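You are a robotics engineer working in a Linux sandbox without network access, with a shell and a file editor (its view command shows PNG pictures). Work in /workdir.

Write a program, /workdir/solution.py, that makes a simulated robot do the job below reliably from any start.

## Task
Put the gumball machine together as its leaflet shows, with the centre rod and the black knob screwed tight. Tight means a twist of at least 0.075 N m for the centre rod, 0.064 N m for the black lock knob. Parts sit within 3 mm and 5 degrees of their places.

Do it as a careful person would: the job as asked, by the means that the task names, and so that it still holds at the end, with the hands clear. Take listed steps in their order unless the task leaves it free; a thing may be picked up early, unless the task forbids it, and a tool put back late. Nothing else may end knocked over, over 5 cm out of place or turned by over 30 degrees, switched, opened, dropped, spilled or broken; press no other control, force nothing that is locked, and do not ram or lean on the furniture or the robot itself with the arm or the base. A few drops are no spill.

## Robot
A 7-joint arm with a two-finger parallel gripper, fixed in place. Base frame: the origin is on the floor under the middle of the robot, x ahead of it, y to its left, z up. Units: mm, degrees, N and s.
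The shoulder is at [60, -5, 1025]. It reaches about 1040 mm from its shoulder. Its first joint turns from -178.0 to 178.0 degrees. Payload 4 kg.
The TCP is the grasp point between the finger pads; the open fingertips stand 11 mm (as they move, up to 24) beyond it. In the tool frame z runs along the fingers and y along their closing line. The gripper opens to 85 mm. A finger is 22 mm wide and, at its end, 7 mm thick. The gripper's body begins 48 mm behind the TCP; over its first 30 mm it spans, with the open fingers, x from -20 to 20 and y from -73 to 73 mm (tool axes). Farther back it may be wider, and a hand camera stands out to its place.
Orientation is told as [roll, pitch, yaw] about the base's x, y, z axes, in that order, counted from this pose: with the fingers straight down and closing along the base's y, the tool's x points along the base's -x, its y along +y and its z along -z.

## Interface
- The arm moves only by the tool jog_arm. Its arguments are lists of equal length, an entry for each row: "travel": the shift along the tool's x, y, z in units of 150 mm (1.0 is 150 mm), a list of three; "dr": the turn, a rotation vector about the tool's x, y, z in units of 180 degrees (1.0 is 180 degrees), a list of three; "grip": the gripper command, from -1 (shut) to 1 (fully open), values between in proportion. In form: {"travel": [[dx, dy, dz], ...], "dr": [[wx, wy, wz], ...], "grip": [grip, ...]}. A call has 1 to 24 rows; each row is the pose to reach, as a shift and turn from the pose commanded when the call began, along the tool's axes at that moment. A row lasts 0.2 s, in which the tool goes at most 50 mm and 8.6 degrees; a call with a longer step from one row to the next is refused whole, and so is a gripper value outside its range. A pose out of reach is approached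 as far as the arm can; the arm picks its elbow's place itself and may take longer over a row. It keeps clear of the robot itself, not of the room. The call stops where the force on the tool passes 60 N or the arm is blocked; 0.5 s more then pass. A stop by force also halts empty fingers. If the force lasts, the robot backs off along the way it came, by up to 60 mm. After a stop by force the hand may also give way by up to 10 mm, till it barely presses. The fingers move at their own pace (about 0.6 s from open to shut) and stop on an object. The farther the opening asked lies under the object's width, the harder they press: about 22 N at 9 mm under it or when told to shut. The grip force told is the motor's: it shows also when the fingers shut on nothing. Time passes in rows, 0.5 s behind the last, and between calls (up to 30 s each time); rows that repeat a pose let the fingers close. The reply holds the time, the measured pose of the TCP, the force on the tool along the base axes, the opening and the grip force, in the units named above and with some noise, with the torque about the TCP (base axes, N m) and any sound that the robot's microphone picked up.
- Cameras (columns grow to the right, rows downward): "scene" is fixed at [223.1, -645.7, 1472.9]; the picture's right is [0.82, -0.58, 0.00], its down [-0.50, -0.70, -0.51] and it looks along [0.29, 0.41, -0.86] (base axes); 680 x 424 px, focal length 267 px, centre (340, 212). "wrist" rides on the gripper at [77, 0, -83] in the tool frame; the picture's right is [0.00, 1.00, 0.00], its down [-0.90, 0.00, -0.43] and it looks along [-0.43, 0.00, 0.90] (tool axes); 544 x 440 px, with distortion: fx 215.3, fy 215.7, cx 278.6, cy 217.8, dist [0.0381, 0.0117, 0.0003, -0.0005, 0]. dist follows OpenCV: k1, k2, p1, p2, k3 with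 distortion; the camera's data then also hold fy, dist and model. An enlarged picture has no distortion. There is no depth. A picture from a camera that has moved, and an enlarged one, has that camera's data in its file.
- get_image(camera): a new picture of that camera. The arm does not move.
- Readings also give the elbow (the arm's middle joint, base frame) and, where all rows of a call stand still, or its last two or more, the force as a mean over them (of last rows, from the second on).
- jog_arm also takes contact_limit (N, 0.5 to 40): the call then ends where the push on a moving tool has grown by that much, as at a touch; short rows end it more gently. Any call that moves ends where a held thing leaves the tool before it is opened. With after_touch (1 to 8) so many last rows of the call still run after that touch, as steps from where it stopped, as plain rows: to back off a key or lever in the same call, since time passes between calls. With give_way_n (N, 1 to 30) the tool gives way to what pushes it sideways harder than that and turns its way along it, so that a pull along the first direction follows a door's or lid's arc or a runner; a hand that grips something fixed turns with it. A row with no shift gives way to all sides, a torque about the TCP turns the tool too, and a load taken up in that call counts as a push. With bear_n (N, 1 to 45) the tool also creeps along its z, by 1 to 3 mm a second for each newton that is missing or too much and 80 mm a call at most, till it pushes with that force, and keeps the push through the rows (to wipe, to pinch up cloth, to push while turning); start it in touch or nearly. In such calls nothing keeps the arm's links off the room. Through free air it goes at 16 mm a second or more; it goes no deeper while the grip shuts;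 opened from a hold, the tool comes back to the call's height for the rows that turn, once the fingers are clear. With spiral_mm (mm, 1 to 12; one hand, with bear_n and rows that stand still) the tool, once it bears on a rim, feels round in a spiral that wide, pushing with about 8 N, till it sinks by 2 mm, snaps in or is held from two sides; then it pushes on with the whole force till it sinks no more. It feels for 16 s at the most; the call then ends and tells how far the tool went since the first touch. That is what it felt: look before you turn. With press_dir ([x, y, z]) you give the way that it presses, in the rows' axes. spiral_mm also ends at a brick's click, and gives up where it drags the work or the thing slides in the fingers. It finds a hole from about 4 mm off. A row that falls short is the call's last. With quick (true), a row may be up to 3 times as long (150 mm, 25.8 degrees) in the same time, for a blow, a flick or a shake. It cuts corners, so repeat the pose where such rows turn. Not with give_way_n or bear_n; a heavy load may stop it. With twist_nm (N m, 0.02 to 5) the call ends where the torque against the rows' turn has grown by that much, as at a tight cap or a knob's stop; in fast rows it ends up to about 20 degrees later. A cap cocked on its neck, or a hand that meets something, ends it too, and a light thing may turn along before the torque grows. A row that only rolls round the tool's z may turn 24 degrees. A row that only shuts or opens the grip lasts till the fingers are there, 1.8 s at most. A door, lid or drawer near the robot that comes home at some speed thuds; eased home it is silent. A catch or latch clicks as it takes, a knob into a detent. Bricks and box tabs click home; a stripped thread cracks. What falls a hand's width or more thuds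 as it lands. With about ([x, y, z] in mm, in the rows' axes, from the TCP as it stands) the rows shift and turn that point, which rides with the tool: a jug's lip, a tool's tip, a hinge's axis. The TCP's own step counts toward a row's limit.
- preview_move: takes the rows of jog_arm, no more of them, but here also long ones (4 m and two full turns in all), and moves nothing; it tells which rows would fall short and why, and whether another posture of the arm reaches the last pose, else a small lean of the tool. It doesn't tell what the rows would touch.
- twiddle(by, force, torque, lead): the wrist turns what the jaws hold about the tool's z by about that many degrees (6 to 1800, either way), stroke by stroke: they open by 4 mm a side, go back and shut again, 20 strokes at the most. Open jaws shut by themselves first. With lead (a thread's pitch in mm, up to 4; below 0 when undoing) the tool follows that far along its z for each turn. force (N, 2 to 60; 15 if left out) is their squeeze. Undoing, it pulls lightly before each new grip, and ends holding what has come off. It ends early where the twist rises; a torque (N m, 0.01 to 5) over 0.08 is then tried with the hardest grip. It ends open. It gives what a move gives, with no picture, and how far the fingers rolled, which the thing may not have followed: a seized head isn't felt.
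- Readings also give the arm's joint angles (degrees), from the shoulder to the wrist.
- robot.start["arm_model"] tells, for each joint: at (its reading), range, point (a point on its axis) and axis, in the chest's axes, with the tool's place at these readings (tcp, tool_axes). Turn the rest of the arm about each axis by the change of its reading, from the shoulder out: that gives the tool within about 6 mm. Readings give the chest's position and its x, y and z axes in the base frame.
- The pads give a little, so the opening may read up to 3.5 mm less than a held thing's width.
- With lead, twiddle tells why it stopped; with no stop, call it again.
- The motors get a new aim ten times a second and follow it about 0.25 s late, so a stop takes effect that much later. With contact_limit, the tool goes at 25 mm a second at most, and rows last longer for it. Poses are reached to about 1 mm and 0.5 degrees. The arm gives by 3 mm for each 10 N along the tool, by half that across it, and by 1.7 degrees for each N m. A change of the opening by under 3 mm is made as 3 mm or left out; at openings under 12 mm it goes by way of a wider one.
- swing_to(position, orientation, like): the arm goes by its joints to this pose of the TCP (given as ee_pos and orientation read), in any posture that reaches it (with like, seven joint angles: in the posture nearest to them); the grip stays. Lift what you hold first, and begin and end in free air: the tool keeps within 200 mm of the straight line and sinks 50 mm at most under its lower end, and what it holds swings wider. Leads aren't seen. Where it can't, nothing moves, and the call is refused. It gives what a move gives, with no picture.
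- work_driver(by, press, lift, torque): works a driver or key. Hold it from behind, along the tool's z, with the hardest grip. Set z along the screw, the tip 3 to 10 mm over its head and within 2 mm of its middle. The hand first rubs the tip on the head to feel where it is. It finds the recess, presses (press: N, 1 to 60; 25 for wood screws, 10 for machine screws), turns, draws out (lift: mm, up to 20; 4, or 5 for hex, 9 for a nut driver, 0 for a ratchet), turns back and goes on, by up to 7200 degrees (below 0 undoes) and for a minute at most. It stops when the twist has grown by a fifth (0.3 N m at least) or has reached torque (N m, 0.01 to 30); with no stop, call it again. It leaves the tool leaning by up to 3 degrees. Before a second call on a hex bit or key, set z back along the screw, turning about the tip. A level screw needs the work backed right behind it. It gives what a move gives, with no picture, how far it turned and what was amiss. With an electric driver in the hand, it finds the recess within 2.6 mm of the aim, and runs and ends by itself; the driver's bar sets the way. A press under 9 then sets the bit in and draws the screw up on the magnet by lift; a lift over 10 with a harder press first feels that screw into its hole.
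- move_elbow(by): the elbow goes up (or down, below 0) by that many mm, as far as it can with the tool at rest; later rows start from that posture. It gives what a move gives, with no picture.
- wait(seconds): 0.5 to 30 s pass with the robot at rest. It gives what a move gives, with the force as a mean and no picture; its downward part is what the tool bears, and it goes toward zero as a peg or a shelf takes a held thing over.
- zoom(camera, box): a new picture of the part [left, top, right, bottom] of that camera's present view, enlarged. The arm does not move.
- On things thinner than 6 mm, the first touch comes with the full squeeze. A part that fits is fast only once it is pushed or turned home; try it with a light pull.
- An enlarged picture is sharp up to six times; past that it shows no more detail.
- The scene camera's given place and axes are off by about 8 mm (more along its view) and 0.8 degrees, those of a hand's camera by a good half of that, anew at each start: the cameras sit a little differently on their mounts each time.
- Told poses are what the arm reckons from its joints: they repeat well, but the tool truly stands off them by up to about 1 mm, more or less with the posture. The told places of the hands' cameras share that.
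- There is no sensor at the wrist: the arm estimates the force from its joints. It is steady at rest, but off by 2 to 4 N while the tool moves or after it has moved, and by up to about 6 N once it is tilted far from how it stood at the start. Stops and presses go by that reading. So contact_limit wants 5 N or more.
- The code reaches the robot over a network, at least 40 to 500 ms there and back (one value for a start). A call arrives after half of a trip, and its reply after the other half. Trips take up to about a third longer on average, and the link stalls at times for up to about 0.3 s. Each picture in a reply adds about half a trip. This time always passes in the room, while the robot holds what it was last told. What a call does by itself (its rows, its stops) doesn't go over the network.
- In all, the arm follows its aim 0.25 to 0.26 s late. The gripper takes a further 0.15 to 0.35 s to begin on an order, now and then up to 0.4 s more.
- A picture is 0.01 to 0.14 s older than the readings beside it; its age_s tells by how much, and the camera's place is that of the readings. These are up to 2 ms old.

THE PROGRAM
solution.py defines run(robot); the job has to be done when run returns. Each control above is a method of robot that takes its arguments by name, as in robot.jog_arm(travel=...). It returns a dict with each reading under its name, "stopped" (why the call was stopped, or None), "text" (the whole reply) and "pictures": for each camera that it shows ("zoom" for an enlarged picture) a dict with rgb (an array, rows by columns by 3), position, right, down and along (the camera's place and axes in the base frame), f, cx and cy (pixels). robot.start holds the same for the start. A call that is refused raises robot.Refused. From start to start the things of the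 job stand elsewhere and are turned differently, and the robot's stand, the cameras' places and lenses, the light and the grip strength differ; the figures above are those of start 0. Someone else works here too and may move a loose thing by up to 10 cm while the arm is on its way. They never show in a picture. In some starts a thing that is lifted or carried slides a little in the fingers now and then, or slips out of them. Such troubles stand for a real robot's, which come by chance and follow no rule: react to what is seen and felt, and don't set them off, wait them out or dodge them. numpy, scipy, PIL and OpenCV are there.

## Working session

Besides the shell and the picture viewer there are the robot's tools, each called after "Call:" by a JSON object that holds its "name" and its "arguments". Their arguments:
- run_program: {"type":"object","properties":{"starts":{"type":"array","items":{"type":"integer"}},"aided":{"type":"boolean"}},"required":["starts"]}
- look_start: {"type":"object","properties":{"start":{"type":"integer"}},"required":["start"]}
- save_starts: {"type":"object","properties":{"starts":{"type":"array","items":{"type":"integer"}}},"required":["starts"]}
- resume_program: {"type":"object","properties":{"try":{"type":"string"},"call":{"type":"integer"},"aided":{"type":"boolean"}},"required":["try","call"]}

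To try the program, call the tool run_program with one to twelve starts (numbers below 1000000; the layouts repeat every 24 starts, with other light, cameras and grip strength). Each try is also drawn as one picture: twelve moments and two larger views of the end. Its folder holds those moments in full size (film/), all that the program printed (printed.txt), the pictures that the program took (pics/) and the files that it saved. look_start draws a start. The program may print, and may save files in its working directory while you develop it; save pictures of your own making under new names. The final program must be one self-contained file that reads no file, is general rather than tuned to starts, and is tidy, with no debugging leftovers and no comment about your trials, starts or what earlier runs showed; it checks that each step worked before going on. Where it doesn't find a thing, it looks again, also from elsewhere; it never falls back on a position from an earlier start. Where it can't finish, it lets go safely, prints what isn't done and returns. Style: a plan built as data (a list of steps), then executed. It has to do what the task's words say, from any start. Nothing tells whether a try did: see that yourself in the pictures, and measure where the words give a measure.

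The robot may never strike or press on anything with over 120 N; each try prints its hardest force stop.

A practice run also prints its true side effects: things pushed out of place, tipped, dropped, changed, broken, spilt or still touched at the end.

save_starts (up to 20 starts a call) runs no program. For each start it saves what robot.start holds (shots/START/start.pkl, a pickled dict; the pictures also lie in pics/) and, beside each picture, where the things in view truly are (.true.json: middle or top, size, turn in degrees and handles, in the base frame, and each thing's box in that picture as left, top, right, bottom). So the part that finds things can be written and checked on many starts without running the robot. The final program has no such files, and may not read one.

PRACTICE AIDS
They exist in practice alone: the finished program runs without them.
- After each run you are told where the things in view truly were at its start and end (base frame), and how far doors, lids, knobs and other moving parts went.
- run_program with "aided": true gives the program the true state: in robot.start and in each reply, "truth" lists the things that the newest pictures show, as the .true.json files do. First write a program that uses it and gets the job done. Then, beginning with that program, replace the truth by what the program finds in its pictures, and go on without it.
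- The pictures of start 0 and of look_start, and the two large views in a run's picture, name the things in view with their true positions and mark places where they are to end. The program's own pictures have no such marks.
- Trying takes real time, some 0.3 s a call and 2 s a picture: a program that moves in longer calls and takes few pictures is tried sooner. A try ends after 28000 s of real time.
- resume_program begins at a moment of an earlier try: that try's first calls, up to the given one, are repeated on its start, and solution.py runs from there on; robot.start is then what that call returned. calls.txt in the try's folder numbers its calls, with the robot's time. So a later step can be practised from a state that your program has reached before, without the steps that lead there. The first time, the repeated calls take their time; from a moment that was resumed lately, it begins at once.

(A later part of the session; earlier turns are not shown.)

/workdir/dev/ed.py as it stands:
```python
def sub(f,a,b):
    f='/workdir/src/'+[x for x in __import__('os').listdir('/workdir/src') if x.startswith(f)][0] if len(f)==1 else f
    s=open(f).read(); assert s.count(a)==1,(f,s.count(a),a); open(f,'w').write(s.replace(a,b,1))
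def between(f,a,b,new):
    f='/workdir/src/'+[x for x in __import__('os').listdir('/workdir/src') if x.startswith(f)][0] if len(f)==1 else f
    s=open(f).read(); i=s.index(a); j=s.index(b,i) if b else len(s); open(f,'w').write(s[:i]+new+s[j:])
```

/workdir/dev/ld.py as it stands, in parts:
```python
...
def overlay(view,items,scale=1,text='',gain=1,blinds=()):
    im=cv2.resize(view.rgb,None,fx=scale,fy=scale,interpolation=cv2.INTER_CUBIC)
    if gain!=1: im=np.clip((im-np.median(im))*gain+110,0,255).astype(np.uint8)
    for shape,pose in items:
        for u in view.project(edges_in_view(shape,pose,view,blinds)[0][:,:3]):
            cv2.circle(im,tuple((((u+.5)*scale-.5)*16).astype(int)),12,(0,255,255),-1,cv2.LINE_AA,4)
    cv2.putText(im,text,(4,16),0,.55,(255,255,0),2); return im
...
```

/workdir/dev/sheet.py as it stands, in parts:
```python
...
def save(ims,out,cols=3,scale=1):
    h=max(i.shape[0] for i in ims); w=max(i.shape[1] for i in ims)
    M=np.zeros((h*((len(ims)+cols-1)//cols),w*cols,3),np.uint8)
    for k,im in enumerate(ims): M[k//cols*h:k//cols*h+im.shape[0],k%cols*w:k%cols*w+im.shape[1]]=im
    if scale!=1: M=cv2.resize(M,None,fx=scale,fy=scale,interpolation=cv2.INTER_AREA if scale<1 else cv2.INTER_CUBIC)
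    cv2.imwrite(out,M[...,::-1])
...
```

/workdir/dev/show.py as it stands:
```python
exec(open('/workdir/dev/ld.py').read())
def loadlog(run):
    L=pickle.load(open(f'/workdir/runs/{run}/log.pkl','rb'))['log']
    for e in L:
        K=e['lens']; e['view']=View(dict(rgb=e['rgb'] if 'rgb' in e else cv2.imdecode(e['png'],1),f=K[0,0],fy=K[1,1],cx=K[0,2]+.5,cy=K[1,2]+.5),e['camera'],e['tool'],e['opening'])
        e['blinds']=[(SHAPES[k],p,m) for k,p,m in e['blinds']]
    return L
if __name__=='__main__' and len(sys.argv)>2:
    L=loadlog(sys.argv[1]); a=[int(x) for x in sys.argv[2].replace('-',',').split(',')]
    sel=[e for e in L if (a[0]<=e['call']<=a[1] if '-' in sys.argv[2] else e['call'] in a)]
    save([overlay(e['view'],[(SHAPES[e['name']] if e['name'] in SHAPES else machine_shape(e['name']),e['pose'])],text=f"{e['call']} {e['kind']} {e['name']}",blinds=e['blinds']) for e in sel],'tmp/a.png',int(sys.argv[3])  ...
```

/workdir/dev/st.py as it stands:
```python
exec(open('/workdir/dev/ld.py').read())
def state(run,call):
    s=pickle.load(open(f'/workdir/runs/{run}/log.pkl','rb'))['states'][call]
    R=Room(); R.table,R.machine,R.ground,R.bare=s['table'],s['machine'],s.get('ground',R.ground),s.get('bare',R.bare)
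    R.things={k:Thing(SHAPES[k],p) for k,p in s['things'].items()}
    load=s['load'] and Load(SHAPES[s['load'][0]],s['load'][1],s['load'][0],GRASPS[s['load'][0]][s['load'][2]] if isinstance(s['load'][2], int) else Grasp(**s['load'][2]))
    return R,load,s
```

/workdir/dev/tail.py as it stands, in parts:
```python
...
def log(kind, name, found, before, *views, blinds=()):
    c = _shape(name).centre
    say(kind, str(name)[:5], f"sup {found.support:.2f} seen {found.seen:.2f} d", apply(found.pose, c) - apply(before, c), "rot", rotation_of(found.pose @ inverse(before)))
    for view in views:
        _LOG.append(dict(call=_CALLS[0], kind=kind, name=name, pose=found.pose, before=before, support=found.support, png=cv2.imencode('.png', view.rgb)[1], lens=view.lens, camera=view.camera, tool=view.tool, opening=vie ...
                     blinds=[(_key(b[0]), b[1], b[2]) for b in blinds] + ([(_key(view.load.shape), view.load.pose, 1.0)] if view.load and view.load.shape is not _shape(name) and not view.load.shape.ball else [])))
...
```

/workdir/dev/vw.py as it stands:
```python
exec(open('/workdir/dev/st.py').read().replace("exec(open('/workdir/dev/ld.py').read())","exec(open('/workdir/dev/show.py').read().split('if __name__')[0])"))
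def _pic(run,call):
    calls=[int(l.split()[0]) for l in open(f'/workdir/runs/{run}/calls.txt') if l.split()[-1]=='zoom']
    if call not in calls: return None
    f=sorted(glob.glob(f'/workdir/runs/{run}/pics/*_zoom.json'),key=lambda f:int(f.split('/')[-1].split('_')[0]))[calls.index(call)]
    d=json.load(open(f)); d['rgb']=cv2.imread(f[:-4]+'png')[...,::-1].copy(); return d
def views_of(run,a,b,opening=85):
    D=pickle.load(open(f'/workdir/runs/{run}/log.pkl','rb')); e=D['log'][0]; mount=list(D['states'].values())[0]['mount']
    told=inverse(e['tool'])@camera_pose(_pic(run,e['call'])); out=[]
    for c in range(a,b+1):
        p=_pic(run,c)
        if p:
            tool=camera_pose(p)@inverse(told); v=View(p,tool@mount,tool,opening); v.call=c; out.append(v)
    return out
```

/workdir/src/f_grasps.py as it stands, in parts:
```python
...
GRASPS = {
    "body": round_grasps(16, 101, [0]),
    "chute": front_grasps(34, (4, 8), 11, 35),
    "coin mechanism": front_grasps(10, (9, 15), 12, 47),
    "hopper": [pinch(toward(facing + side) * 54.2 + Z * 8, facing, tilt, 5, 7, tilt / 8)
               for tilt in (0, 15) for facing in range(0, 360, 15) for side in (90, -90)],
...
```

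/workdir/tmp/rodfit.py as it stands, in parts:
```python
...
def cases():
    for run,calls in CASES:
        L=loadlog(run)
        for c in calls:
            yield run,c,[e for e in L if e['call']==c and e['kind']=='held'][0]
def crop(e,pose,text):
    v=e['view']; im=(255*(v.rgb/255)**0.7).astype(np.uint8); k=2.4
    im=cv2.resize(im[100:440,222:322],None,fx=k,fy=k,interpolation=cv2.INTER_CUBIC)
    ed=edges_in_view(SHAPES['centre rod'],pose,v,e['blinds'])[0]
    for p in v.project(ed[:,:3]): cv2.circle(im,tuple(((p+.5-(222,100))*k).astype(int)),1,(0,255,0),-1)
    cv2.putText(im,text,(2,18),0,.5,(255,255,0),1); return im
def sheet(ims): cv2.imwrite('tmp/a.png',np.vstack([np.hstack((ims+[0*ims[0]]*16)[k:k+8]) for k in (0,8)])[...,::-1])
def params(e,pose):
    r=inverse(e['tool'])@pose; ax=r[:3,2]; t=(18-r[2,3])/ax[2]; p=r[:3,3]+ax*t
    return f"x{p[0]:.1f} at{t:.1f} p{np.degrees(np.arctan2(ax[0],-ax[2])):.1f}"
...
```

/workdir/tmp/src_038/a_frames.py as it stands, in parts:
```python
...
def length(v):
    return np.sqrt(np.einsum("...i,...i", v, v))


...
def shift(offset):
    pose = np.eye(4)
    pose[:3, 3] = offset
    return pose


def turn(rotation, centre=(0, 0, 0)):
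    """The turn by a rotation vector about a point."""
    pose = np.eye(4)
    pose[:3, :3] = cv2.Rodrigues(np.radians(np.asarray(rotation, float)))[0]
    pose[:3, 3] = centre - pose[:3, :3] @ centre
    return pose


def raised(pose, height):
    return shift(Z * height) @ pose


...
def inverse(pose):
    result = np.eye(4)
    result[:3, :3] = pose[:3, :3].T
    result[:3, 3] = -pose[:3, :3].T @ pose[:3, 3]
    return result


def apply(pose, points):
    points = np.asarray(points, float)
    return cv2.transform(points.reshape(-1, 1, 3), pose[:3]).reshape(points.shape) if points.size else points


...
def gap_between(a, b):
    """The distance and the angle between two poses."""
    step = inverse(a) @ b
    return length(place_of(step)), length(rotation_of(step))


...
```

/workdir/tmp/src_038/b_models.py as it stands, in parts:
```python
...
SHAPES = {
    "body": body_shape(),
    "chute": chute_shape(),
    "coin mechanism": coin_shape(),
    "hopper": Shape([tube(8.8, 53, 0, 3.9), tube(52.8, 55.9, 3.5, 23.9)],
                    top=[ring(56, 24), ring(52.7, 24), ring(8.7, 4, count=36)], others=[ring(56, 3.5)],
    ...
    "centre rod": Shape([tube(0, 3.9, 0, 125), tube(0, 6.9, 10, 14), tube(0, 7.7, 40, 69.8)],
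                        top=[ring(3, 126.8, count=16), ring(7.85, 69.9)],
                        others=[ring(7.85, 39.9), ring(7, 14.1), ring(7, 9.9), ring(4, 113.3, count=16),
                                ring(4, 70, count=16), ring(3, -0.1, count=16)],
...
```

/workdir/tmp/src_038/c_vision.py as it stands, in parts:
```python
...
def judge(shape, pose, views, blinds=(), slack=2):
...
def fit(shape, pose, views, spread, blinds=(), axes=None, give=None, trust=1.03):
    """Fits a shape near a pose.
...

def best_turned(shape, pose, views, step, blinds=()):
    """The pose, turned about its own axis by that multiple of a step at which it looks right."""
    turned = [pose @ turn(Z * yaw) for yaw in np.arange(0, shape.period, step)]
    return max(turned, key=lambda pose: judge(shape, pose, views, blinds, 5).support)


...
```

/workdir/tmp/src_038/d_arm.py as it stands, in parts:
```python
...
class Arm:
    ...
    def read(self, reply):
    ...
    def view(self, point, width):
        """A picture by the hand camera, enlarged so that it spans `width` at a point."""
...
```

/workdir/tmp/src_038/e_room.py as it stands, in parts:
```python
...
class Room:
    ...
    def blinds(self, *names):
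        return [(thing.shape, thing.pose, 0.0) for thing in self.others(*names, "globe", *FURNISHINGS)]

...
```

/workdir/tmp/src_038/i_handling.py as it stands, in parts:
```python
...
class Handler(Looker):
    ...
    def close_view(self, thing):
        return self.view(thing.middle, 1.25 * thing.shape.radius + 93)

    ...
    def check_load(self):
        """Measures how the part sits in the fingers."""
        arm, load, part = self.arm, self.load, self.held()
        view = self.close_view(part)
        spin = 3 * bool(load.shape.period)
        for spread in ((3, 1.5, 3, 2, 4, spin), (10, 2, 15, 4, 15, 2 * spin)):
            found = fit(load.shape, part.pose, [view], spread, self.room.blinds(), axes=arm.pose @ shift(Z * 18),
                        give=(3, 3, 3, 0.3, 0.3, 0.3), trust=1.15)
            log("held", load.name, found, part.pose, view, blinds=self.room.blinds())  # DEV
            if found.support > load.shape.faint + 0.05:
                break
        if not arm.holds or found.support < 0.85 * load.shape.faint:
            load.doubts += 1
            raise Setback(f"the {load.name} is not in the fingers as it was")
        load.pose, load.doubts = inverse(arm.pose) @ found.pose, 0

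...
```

View /workdir/tmp/a.png

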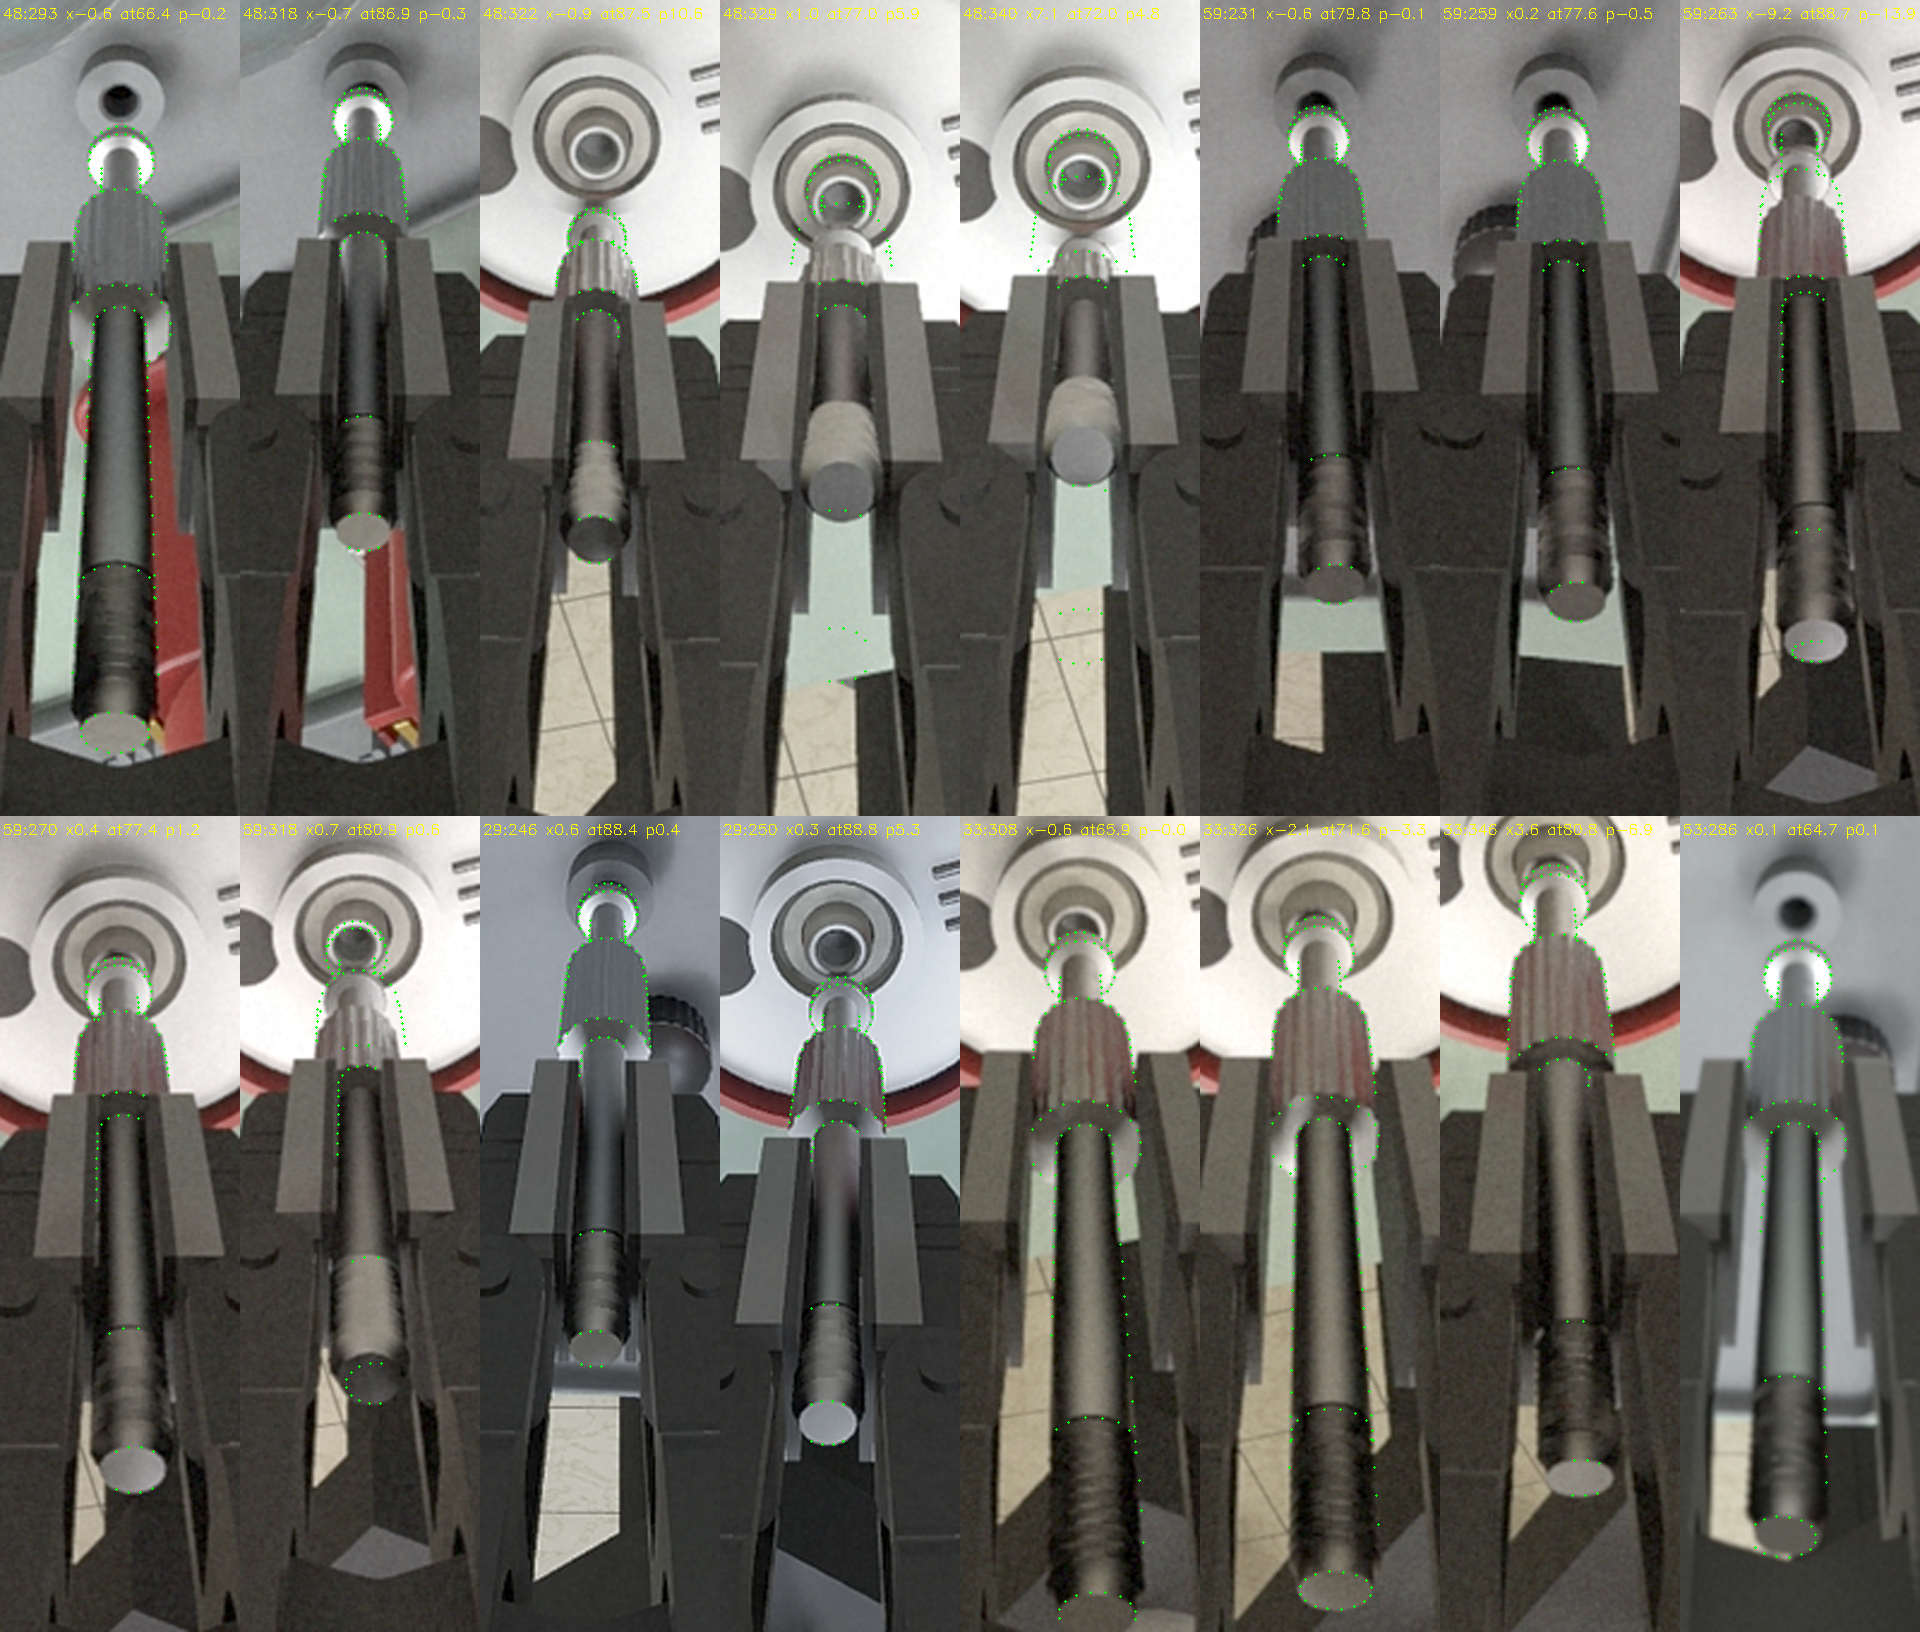

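```bash
cd /workdir; sed -i 's/top=\[ring(3, 126.8, count=16), ring(7.85, 69.9)\]/top=[ring(3, 126.8, count=28), ring(7.85, 69.9)]/; s/ring(4, 113.3, count=16),/ring(4, 113.3),/' src/b_models.py; cat > tmp/rodfit2.py <<'E'
exec(open('/workdir/tmp/rodfit.py').read().split("if __name__")[0])
shape=SHAPES['centre rod']; ims=[]
for run,c,e in cases():
    t0=time.time(); v=e['view']; ax=e['tool']@shift(Z*18); nominal=e['tool']@inverse(GRASPS['centre rod'][0].hand)
    poses=[ax@turn(Y*p)@shift(Z*z)@inverse(ax)@nominal for z in range(0,29,7) for p in range(-24,25,8)]
    F=[fit(shape,p,[v],(6,1.5,4,2,4.5,0),e['blinds'],axes=ax,give=(3,3,3,.3,.3,.3)) for p in poses]
    for key in (lambda f:-f.support,):
        F.sort(key=key); print(run[-2:],c,round(e['opening']),[f"{params(e,f.pose)} s{f.support:.2f} m{f.merit:.0f}" for f in F[:4]],f"{time.time()-t0:.0f}s",'|',params(e,max(F,key=lambda f:f.merit).pose),flush=True)
    ims.append(crop(e,F[0].pose,f"{run[-2:]}:{c} {params(e,F[0].pose)}"))
sheet(ims)
E
rm -f tmp/a.png; python3 tmp/rodfit2.py
```

```text
48 293 16 ['x-0.2 at66.0 p0.1 s0.50 m63', 'x-0.2 at66.0 p0.1 s0.50 m63', 'x-0.1 at65.9 p0.1 s0.50 m62', 'x-0.2 at66.0 p0.0 s0.50 m62'] 6s | x-0.2 at66.0 p0.1
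48 318 8 ['x0.8 at84.8 p0.9 s0.54 m41', 'x1.0 at84.5 p1.0 s0.54 m39', 'x-1.0 at87.2 p-0.5 s0.53 m41', 'x-0.9 at87.1 p-0.5 s0.53 m41'] 5s | x-1.0 at87.2 p-0.5
48 322 8 ['x-1.4 at88.3 p10.2 s0.43 m24', 'x-1.6 at88.6 p10.1 s0.43 m24', 'x0.1 at85.5 p11.1 s0.42 m23', 'x-1.4 at88.2 p10.3 s0.42 m24'] 5s | x-1.4 at88.3 p10.2
48 329 8 ['x-0.3 at86.5 p19.5 s0.47 m21', 'x-0.3 at86.6 p19.5 s0.47 m21', 'x0.7 at83.7 p20.0 s0.47 m20', 'x-0.3 at86.6 p19.5 s0.47 m21'] 6s | x1.9 at69.3 p29.0
48 340 8 ['x-1.1 at75.8 p27.6 s0.38 m19', 'x1.6 at72.1 p29.6 s0.38 m23', 'x-0.1 at86.0 p21.9 s0.36 m13', 'x-0.1 at85.9 p22.0 s0.36 m13'] 5s | x1.6 at72.1 p29.6
59 231 8 ['x-0.5 at79.7 p-0.1 s0.48 m32', 'x0.3 at78.7 p0.6 s0.48 m31', 'x0.6 at78.2 p0.7 s0.48 m31', 'x-0.7 at79.8 p-0.2 s0.48 m31'] 6s | x-3.9 at86.2 p-0.5
59 259 8 ['x0.2 at77.6 p-0.5 s0.49 m32', 'x0.8 at76.8 p0.1 s0.49 m32', 'x1.7 at75.4 p1.3 s0.49 m31', 'x-0.1 at77.9 p-0.7 s0.49 m32'] 5s | x-4.0 at85.1 p-1.2
59 263 8 ['x1.3 at76.0 p1.3 s0.47 m29', 'x1.3 at76.0 p1.3 s0.47 m29', 'x1.4 at75.9 p1.4 s0.46 m28', 'x-0.2 at78.0 p0.0 s0.45 m28'] 5s | x1.3 at76.0 p1.3
59 270 8 ['x0.7 at77.1 p1.4 s0.48 m30', 'x0.6 at77.2 p1.3 s0.47 m30', 'x1.0 at76.7 p1.6 s0.47 m29', 'x0.5 at77.4 p1.2 s0.47 m29'] 5s | x0.6 at77.2 p1.3
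59 318 8 ['x-0.3 at76.3 p8.3 s0.40 m22', 'x-0.0 at75.7 p8.6 s0.39 m21', 'x-0.5 at76.6 p8.1 s0.39 m21', 'x0.6 at74.5 p9.2 s0.39 m20'] 5s | x-0.3 at76.3 p8.3
29 246 8 ['x2.1 at86.5 p1.8 s0.54 m50', 'x1.9 at86.9 p1.3 s0.54 m45', 'x0.7 at88.3 p0.4 s0.52 m44', 'x0.5 at88.6 p0.3 s0.51 m43'] 5s | x2.1 at86.5 p1.8
29 250 8 ['x1.8 at86.9 p6.3 s0.48 m38', 'x1.6 at87.1 p6.2 s0.48 m38', 'x-0.1 at89.2 p5.1 s0.48 m35', 'x0.0 at89.1 p5.2 s0.48 m35'] 5s | x1.8 at86.9 p6.3
33 308 16 ['x-0.5 at65.7 p0.0 s0.39 m36', 'x0.1 at65.1 p0.6 s0.38 m34', 'x-1.5 at67.6 p-2.4 s0.38 m38', 'x-10.4 at70.0 p-19.3 s0.37 m34'] 5s | x-1.5 at67.6 p-2.4
33 326 16 ['x-0.6 at70.1 p-1.7 s0.49 m57', 'x-0.8 at70.3 p-2.0 s0.49 m58', 'x-1.8 at71.3 p-3.0 s0.49 m58', 'x-1.5 at71.0 p-2.8 s0.49 m57'] 5s | x-2.8 at72.7 p-4.7
33 346 8 ['x3.5 at80.9 p-7.0 s0.46 m35', 'x3.7 at80.7 p-6.9 s0.45 m33', 'x4.1 at80.3 p-6.5 s0.45 m32', 'x4.3 at80.1 p-6.2 s0.45 m34'] 5s | x3.5 at80.9 p-7.0
53 286 16 ['x-0.3 at65.3 p0.1 s0.51 m58', 'x-0.4 at65.4 p-0.0 s0.51 m58', 'x-0.5 at65.6 p-0.1 s0.50 m57', 'x-0.7 at65.8 p-0.2 s0.50 m57'] 5s | x-0.4 at65.4 p-0.0
```

```bash
cd /workdir; cat > tmp/e.py <<'E'
exec(open('/workdir/dev/ed.py').read())
sub('c','''def best_turned(''','''def fit_held(shape, pose, view, blinds, slid):
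    """Fits a part in the fingers; one that has slid, or seems to have, is sought all over the pads' plane."""
    def fitted(guess, spread):
        return fit(shape, guess, [view], (*spread, 3 * bool(shape.period)), blinds, axes=pads,
                   give=(3, 3, 3, 0.3, 0.3, 0.3), trust=1.15)

    pads = view.tool @ shift(Z * 18)
    near = fitted(pose, (3, 1.5, 3, 2, 4))
    if not slid and near.support > shape.faint + 0.05 and length(apply(near.pose - pose, shape.centre)) < 2:
        return near
    guesses = [pads @ turn(Y * pitch) @ inverse(pads) @ raised(pose, -drop)
               for drop in range(-7, 22, 7) for pitch in range(-24, 25, 8)]
    return max(near, *(fitted(guess, (6, 1.5, 4, 2, 4.5)) for guess in guesses),
               key=lambda found: found.support * min(found.seen, 0.45) * (1.06 if found is near else 1))


def best_turned(''')
between('i','''        view = self.close_view(part)
        spin''','        if not arm.holds or found','''        view = self.close_view(part)
        found = fit_held(load.shape, part.pose, view, self.room.blinds(), abs(arm.opening - load.grasp.width) > 3)
        log("held", load.name, found, part.pose, view, blinds=self.room.blinds())  # DEV
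''')
E
python3 tmp/e.py; cat > tmp/heldreg.py <<'E'
exec(open('/workdir/dev/vw.py').read())
rng=np.random.default_rng(int(sys.argv[1])); runs=sorted(r.split('/')[-1] for r in glob.glob('runs/036*')+glob.glob('runs/032*'))[int(sys.argv[1])::2]
for run in runs:
    L=[e for e in loadlog(run) if e['kind']=='held']
    slid=[i for i,e in enumerate(L) if length(apply(e['pose']-e['before'],SHAPES[e['name']].centre))>3 and e['name']!='centre rod']
    for i in [*slid[:3],*rng.choice(len(L),4,replace=False)]:
        e=L[i]; sh=SHAPES[e['name']]; t0=time.time()
        f=fit_held(sh,e['before'],e['view'],e['blinds'],True); d=apply(f.pose-e['pose'],sh.centre)
        print(run,e['call'],e['name'][:5],f"{e['support']:.2f}->{f.support:.2f} seen {f.seen:.2f}",d.round(1),round(gap_between(f.pose,e['pose'])[1],1),f"{time.time()-t0:.0f}s",'SLID'*(i in slid),'DIFF'*int(length(d)>1.5),flush=True)
E
python3 tmp/heldreg.py 0 > tmp/h0.txt & python3 tmp/heldreg.py 1 > tmp/h1.txt; wait; cat tmp/h0.txt tmp/h1.txt | wc -l; grep -h "SLID\|DIFF" tmp/h0.txt tmp/h1.txt; awk '{print $(NF)}' tmp/h0.txt | sort -n | uniq -c | tail -12
```

```text
53
032_start33 326 centr 0.50->0.49 seen 0.87 [ 1.1 -2.1  3.9] 1.8 8s  DIFF
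032_start33 128 coin  0.55->0.62 seen 0.45 [-0.1  5.2 -7.4] 8.9 7s  DIFF
032_start33 304 centr 0.50->0.48 seen 0.81 [ 0.9 -0.8  1.7] 0.5 8s  DIFF
032_start39 165 dosin 0.72->0.72 seen 0.78 [0. 0. 0.] 0.0 10s SLID 
032_start41 137 hoppe 0.53->0.54 seen 0.74 [-0. -0.  0.] 0.8 7s SLID 
032_start41 236 centr 0.56->0.49 seen 0.82 [ 0.7 -0.6  1.6] 0.1 5s  DIFF
032_start41 137 hoppe 0.53->0.54 seen 0.74 [-0. -0.  0.] 0.8 5s SLID 
036_start30 183 chute 0.66->0.70 seen 0.94 [ 4.3 -0.3  4.3] 16.7 5s SLID DIFF
036_start30 192 chute 0.32->0.65 seen 0.96 [0.7 0.5 6.1] 10.1 5s SLID DIFF
036_start30 192 chute 0.36->0.65 seen 0.96 [ 5.9 -1.4 22.9] 29.9 5s SLID DIFF
036_start30 554 knob 0.48->0.55 seen 0.90 [ 3.  -4.5  3.9] 31.6 3s  DIFF
036_start30 234 chute 0.53->0.58 seen 0.97 [-1.4 -0.1 -1.4] 6.2 5s  DIFF
      3 DIFF
      1 7s
      4 8sTraceback (most recent call last):
  File "/workdir/tmp/heldreg.py", line 6, in <module>
    for i in [*slid[:3],*rng.choice(len(L),4,replace=False)]:
                         ~~~~~~~~~~^^^^^^^^^^^^^^^^^^^^^^^^
  File "numpy/random/_generator.pyx", line 920, in numpy.random._generator.Generator.choice
ValueError: Cannot take a larger sample than population when replace is False
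```

```bash
cd /workdir; cat > tmp/heldview.py <<'E'
exec(open('/workdir/dev/vw.py').read())
ims=[]
for run,c in (('032_start33',128),('036_start30',554),('036_start30',234),('036_start30',183)):
    e=[e for e in loadlog(run) if e['kind']=='held' and e['call']==c][0]; sh=SHAPES[e['name']]
    f=fit_held(sh,e['before'],e['view'],e['blinds'],True); print(f.support,f.seen,f.merit,judge(sh,e['pose'],[e['view']],e['blinds']))
    ims+=[overlay(e['view'],[(sh,p)],2,f"{c}",blinds=e['blinds'])[200:680,300:790] for p in (e['pose'],f.pose)]
save(ims,'tmp/a.png',4)
E
rm -f tmp/a.png; python3 tmp/heldview.py | grep -o "^[0-9. ]*F\|support.*"
```

```text
0.6197747326495641 0.4519230769230769 44.15882486905903 F
support=np.float64(0.5459054340745377), seen=0.5074626865671642, merit=np.float64(40.38235427560285))
0.547855407523457 0.9014084507042254 25.462746081501248 F
support=np.float64(0.480485540489474), seen=0.7590361445783133, merit=np.float64(20.820589050836873))
0.5752599152842625 0.9675324675324676 63.36372737735511 F
support=np.float64(0.5334881429444067), seen=0.9559748427672956, merit=np.float64(58.290197727549824))
0.6980161575518329 0.9392265193370166 93.16274678381158 F
support=np.float64(0.6571634885615046), seen=1.0, merit=np.float64(82.66764863552524))
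```

View /workdir/tmp/a.png

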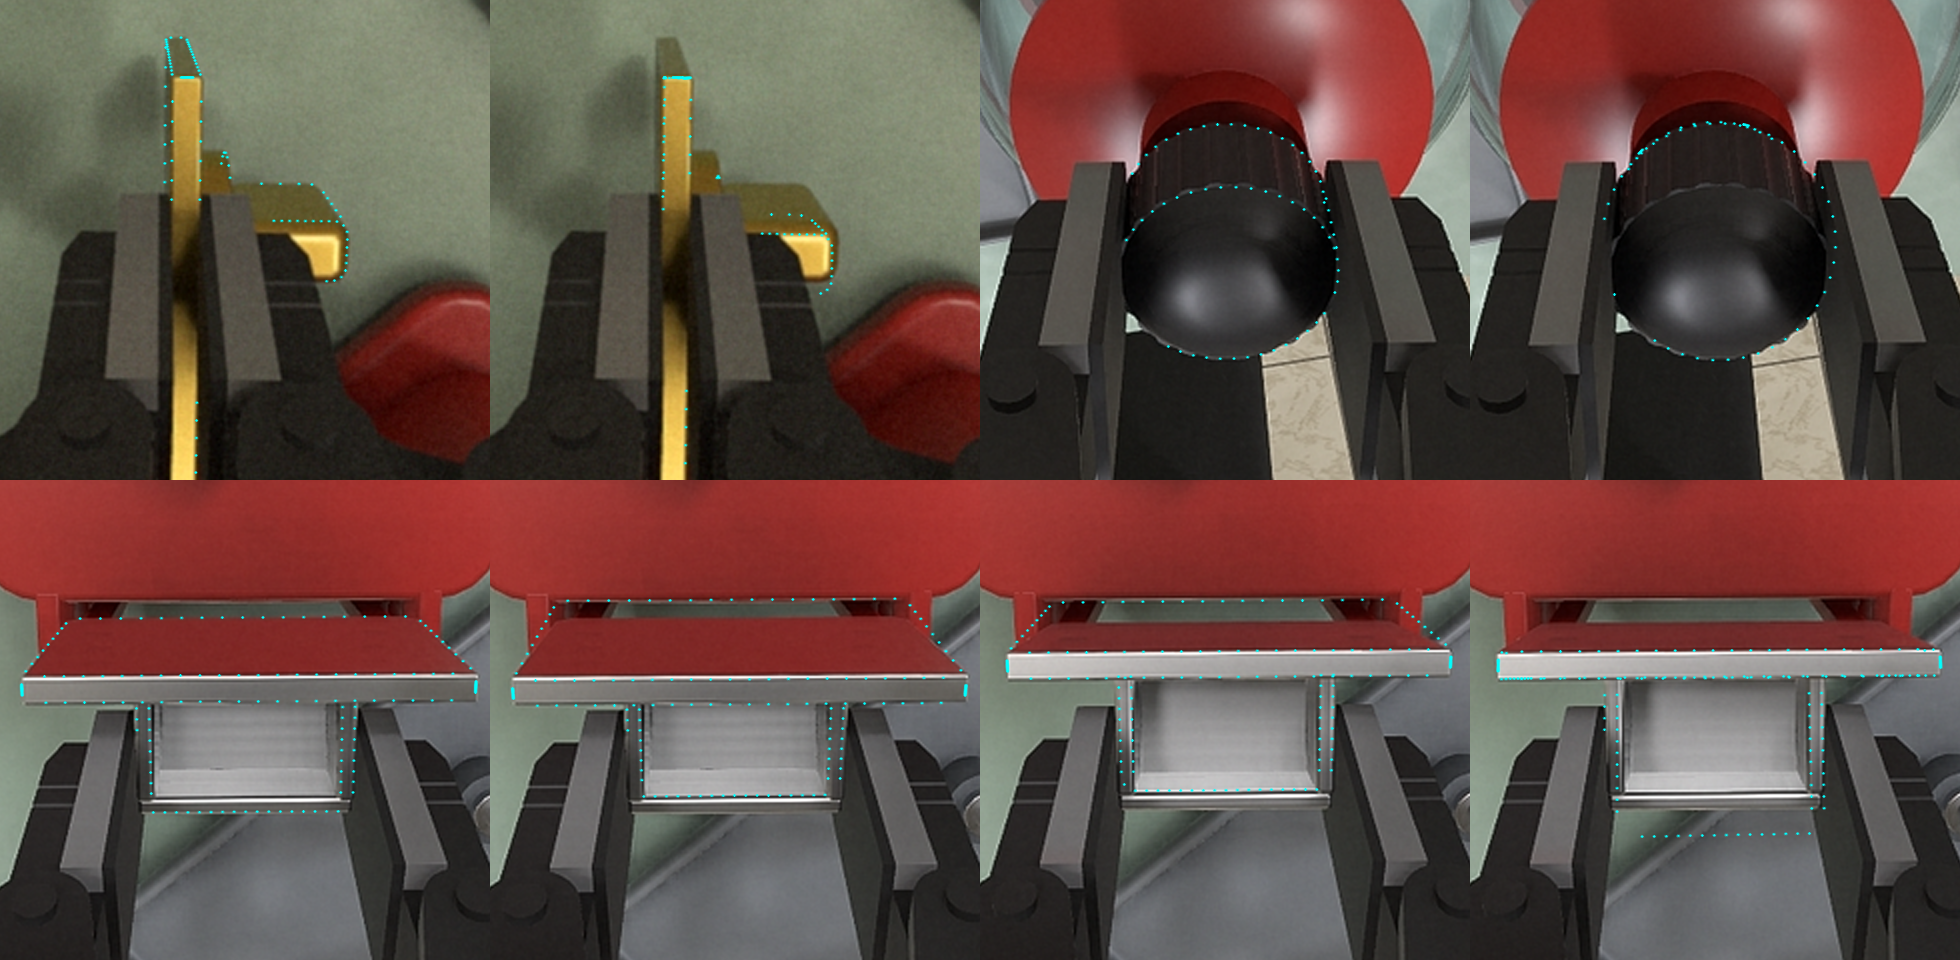

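```bash
cd /workdir; cat > tmp/heldstat.py <<'E'
exec(open('/workdir/dev/vw.py').read())
runs=sorted(r.split('/')[-2] for r in glob.glob('runs/036*/log.pkl')+glob.glob('runs/032*/log.pkl')+glob.glob('runs/038*/log.pkl'))[int(sys.argv[1])::2]; rows=[]
for run in runs:
    last=None
    for e in loadlog(run):
        if e['kind']!='held' or e['call']==last: continue
        last=e['call']; sh=SHAPES[e['name']]; pads=e['tool']@shift(Z*18)
        F=[fit(sh,e['before'],[e['view']],(3,1.5,3,2,4,3*bool(sh.period)),e['blinds'],axes=pads,give=(3,3,3,.3,.3,.3),trust=t) for t in (99,1)]
        d=[length(apply(f.pose-e['before'],sh.centre)) for f in F]; a=[gap_between(f.pose,e['before'])[1] for f in F]
        rows.append((run,e['call'],e['name'],e['opening'],*[f.support for f in F],*[f.merit for f in F],*d,*a))
pickle.dump(rows,open(f'tmp/hs{sys.argv[1]}.pkl','wb'))
E
python3 tmp/heldstat.py 0 & python3 tmp/heldstat.py 1; wait; python3 - <<'E'
import pickle,numpy as np
R=pickle.load(open('/workdir/tmp/hs0.pkl','rb'))+pickle.load(open('/workdir/tmp/hs1.pkl','rb')); print(len(R))
for n in sorted({r[2] for r in R}):
    s=np.array([r[4] for r in R if r[2]==n]); print(n,len(s),np.quantile(s,[0,.03,.1,.5,.9]).round(2))
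for r in R:
    if (r[7]>1.1*r[6] and (r[9]>1.5 or r[11]>2.5) or r[8]>2) and not (r[2]=='centre rod' and r[3]<12): print(r[0],r[1],r[2][:5],f"o{r[3]:.0f} s {r[4]:.2f} {r[5]:.2f} m x{r[7]/r[6]:.2f} d {r[8]:.1f} {r[9]:.1f} a {r[10]:.1f} {r[11]:.1f}")
E
```

```text
840
brush plate 90 [0.5  0.55 0.59 0.64 0.69]
centre rod 146 [0.16 0.19 0.26 0.44 0.54]
chute 93 [0.32 0.39 0.52 0.63 0.73]
coin mechanism 80 [0.45 0.54 0.6  0.67 0.74]
dosing wheel 93 [0.49 0.56 0.61 0.66 0.71]
globe 83 [0.23 0.26 0.29 0.34 0.4 ]
hopper 90 [0.4  0.48 0.51 0.59 0.69]
knob 86 [0.37 0.43 0.47 0.55 0.66]
lid 79 [0.5  0.53 0.56 0.67 0.73]
032_start33 94 chute o34 s 0.34 0.62 m x2.42 d 1.7 1.1 a 0.8 3.6
032_start33 317 centr o16 s 0.43 0.47 m x1.16 d 1.7 2.5 a 0.3 1.2
032_start33 335 centr o16 s 0.42 0.48 m x1.18 d 0.6 3.0 a 0.7 2.5
032_start33 337 centr o16 s 0.41 0.48 m x1.18 d 0.6 1.9 a 0.3 2.2
032_start33 344 centr o16 s 0.41 0.48 m x1.20 d 0.5 3.0 a 0.6 2.3
036_start26 58 chute o34 s 0.63 0.69 m x1.13 d 1.3 2.1 a 0.9 4.8
036_start26 62 chute o34 s 0.61 0.69 m x1.21 d 0.3 1.4 a 0.4 4.2
036_start26 196 dosin o29 s 0.60 0.61 m x1.01 d 3.0 3.0 a 0.3 0.3
036_start26 252 centr o16 s 0.47 0.47 m x1.00 d 2.6 2.6 a 0.6 0.6
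036_start26 263 centr o16 s 0.28 0.37 m x1.62 d 1.7 0.8 a 0.3 4.9
036_start26 408 knob o28 s 0.44 0.48 m x1.12 d 1.9 2.0 a 0.3 2.2
036_start29 114 coin  o10 s 0.45 0.73 m x2.09 d 1.2 0.9 a 1.2 2.9
036_start29 182 dosin o29 s 0.67 0.67 m x1.00 d 3.4 3.4 a 0.1 0.1
036_start29 301 globe o58 s 0.25 0.32 m x1.65 d 1.1 2.9 a 1.0 0.3
036_start29 372 knob o28 s 0.37 0.52 m x1.71 d 1.4 3.2 a 0.3 2.3
036_start31 218 dosin o30 s 0.52 0.64 m x1.32 d 0.7 0.7 a 0.3 5.2
036_start31 411 globe o58 s 0.23 0.30 m x2.03 d 0.8 3.2 a 0.2 0.3
036_start31 507 knob o29 s 0.56 0.55 m x1.01 d 2.0 1.6 a 0.5 1.9
036_start57 129 coin  o4 s 0.73 0.73 m x1.00 d 3.4 3.4 a 0.4 0.3
038_start48 203 dosin o30 s 0.49 0.66 m x1.49 d 0.5 0.5 a 0.6 5.6
038_start48 632 centr o14 s 0.38 0.41 m x1.12 d 0.3 9.6 a 0.1 6.3
038_start48 733 centr o16 s 0.37 0.37 m x1.01 d 2.3 2.5 a 1.0 1.1
038_start50 58 chute o34 s 0.59 0.65 m x1.15 d 0.7 1.7 a 0.7 4.4
038_start50 62 chute o34 s 0.55 0.59 m x1.11 d 0.6 1.3 a 0.4 4.3
038_start50 468 knob o28 s 0.51 0.60 m x1.30 d 0.3 0.5 a 0.4 3.7
038_start56 342 centr o16 s 0.26 0.44 m x2.23 d 0.6 3.6 a 0.4 5.8
038_start56 582 centr o16 s 0.38 0.43 m x1.24 d 1.7 3.8 a 0.2 2.6
038_start59 362 centr o16 s 0.34 0.37 m x1.15 d 2.7 3.2 a 0.3 2.4
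038_start59 398 centr o16 s 0.32 0.37 m x1.22 d 4.4 4.4 a 0.3 1.0
038_start62 473 knob o29 s 0.43 0.54 m x1.44 d 1.6 0.8 a 0.7 4.6
032_start32 115 chute o34 s 0.60 0.61 m x1.00 d 2.3 2.4 a 0.9 1.1
032_start32 379 globe o58 s 0.28 0.31 m x1.10 d 2.5 3.7 a 0.1 2.4
032_start39 165 dosin o29 s 0.72 0.72 m x1.00 d 5.5 5.5 a 1.4 1.4
032_start39 277 globe o58 s 0.40 0.40 m x1.00 d 2.9 2.9 a 0.3 0.3
032_start39 333 knob o29 s 0.52 0.61 m x1.28 d 0.2 0.3 a 0.2 3.1
032_start41 137 hoppe o6 s 0.40 0.54 m x1.55 d 1.6 3.2 a 0.8 0.7
032_start41 274 globe o58 s 0.30 0.30 m x1.00 d 2.2 2.3 a 0.3 0.4
036_start25 166 hoppe o6 s 0.74 0.74 m x1.00 d 2.1 2.1 a 0.2 0.2
036_start27 67 chute o4 s 0.56 0.56 m x1.12 d 0.7 9.0 a 1.3 1.7
036_start30 183 chute o34 s 0.40 0.66 m x2.04 d 2.7 3.8 a 1.0 1.3
036_start30 192 chute o34 s 0.32 0.32 m x1.00 d 4.5 4.5 a 8.2 8.2
036_start30 200 chute o34 s 0.33 0.33 m x1.01 d 2.2 2.2 a 0.5 0.5
036_start30 472 globe o58 s 0.35 0.37 m x1.12 d 0.8 3.9 a 0.9 0.2
036_start30 477 globe o58 s 0.27 0.35 m x1.67 d 2.1 4.7 a 0.5 1.1
036_start30 547 knob o28 s 0.49 0.52 m x1.10 d 0.7 0.5 a 0.3 2.6
036_start34 363 knob o28 s 0.49 0.54 m x1.12 d 0.8 1.4 a 0.6 2.7
036_start64 91 chute o34 s 0.58 0.58 m x1.02 d 2.0 2.0 a 0.4 1.1
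036_start64 160 hoppe o6 s 0.69 0.69 m x1.00 d 2.1 2.1 a 0.3 0.3
038_start49 188 hoppe o5 s 0.64 0.64 m x1.01 d 2.4 2.4 a 0.4 0.2
038_start53 179 hoppe o6 s 0.52 0.69 m x1.46 d 1.7 2.0 a 1.2 0.4
038_start53 336 centr o14 s 0.23 0.32 m x2.11 d 2.1 7.5 a 0.1 6.6
038_start53 535 centr o16 s 0.41 0.43 m x1.05 d 3.0 4.7 a 1.5 3.8
038_start53 647 knob o29 s 0.57 0.59 m x1.06 d 2.2 1.6 a 0.4 1.6
038_start53 709 knob o29 s 0.43 0.49 m x1.14 d 0.3 2.6 a 0.3 1.4
038_start61 60 chute o34 s 0.54 0.61 m x1.20 d 0.7 1.8 a 0.7 6.3
038_start63 60 chute o34 s 0.70 0.70 m x1.00 d 3.4 3.4 a 0.8 0.8
038_start63 100 coin  o4 s 0.61 0.61 m x1.00 d 4.0 4.0 a 0.6 0.6
038_start63 387 knob o29 s 0.48 0.54 m x1.24 d 0.7 0.8 a 0.2 2.9
```

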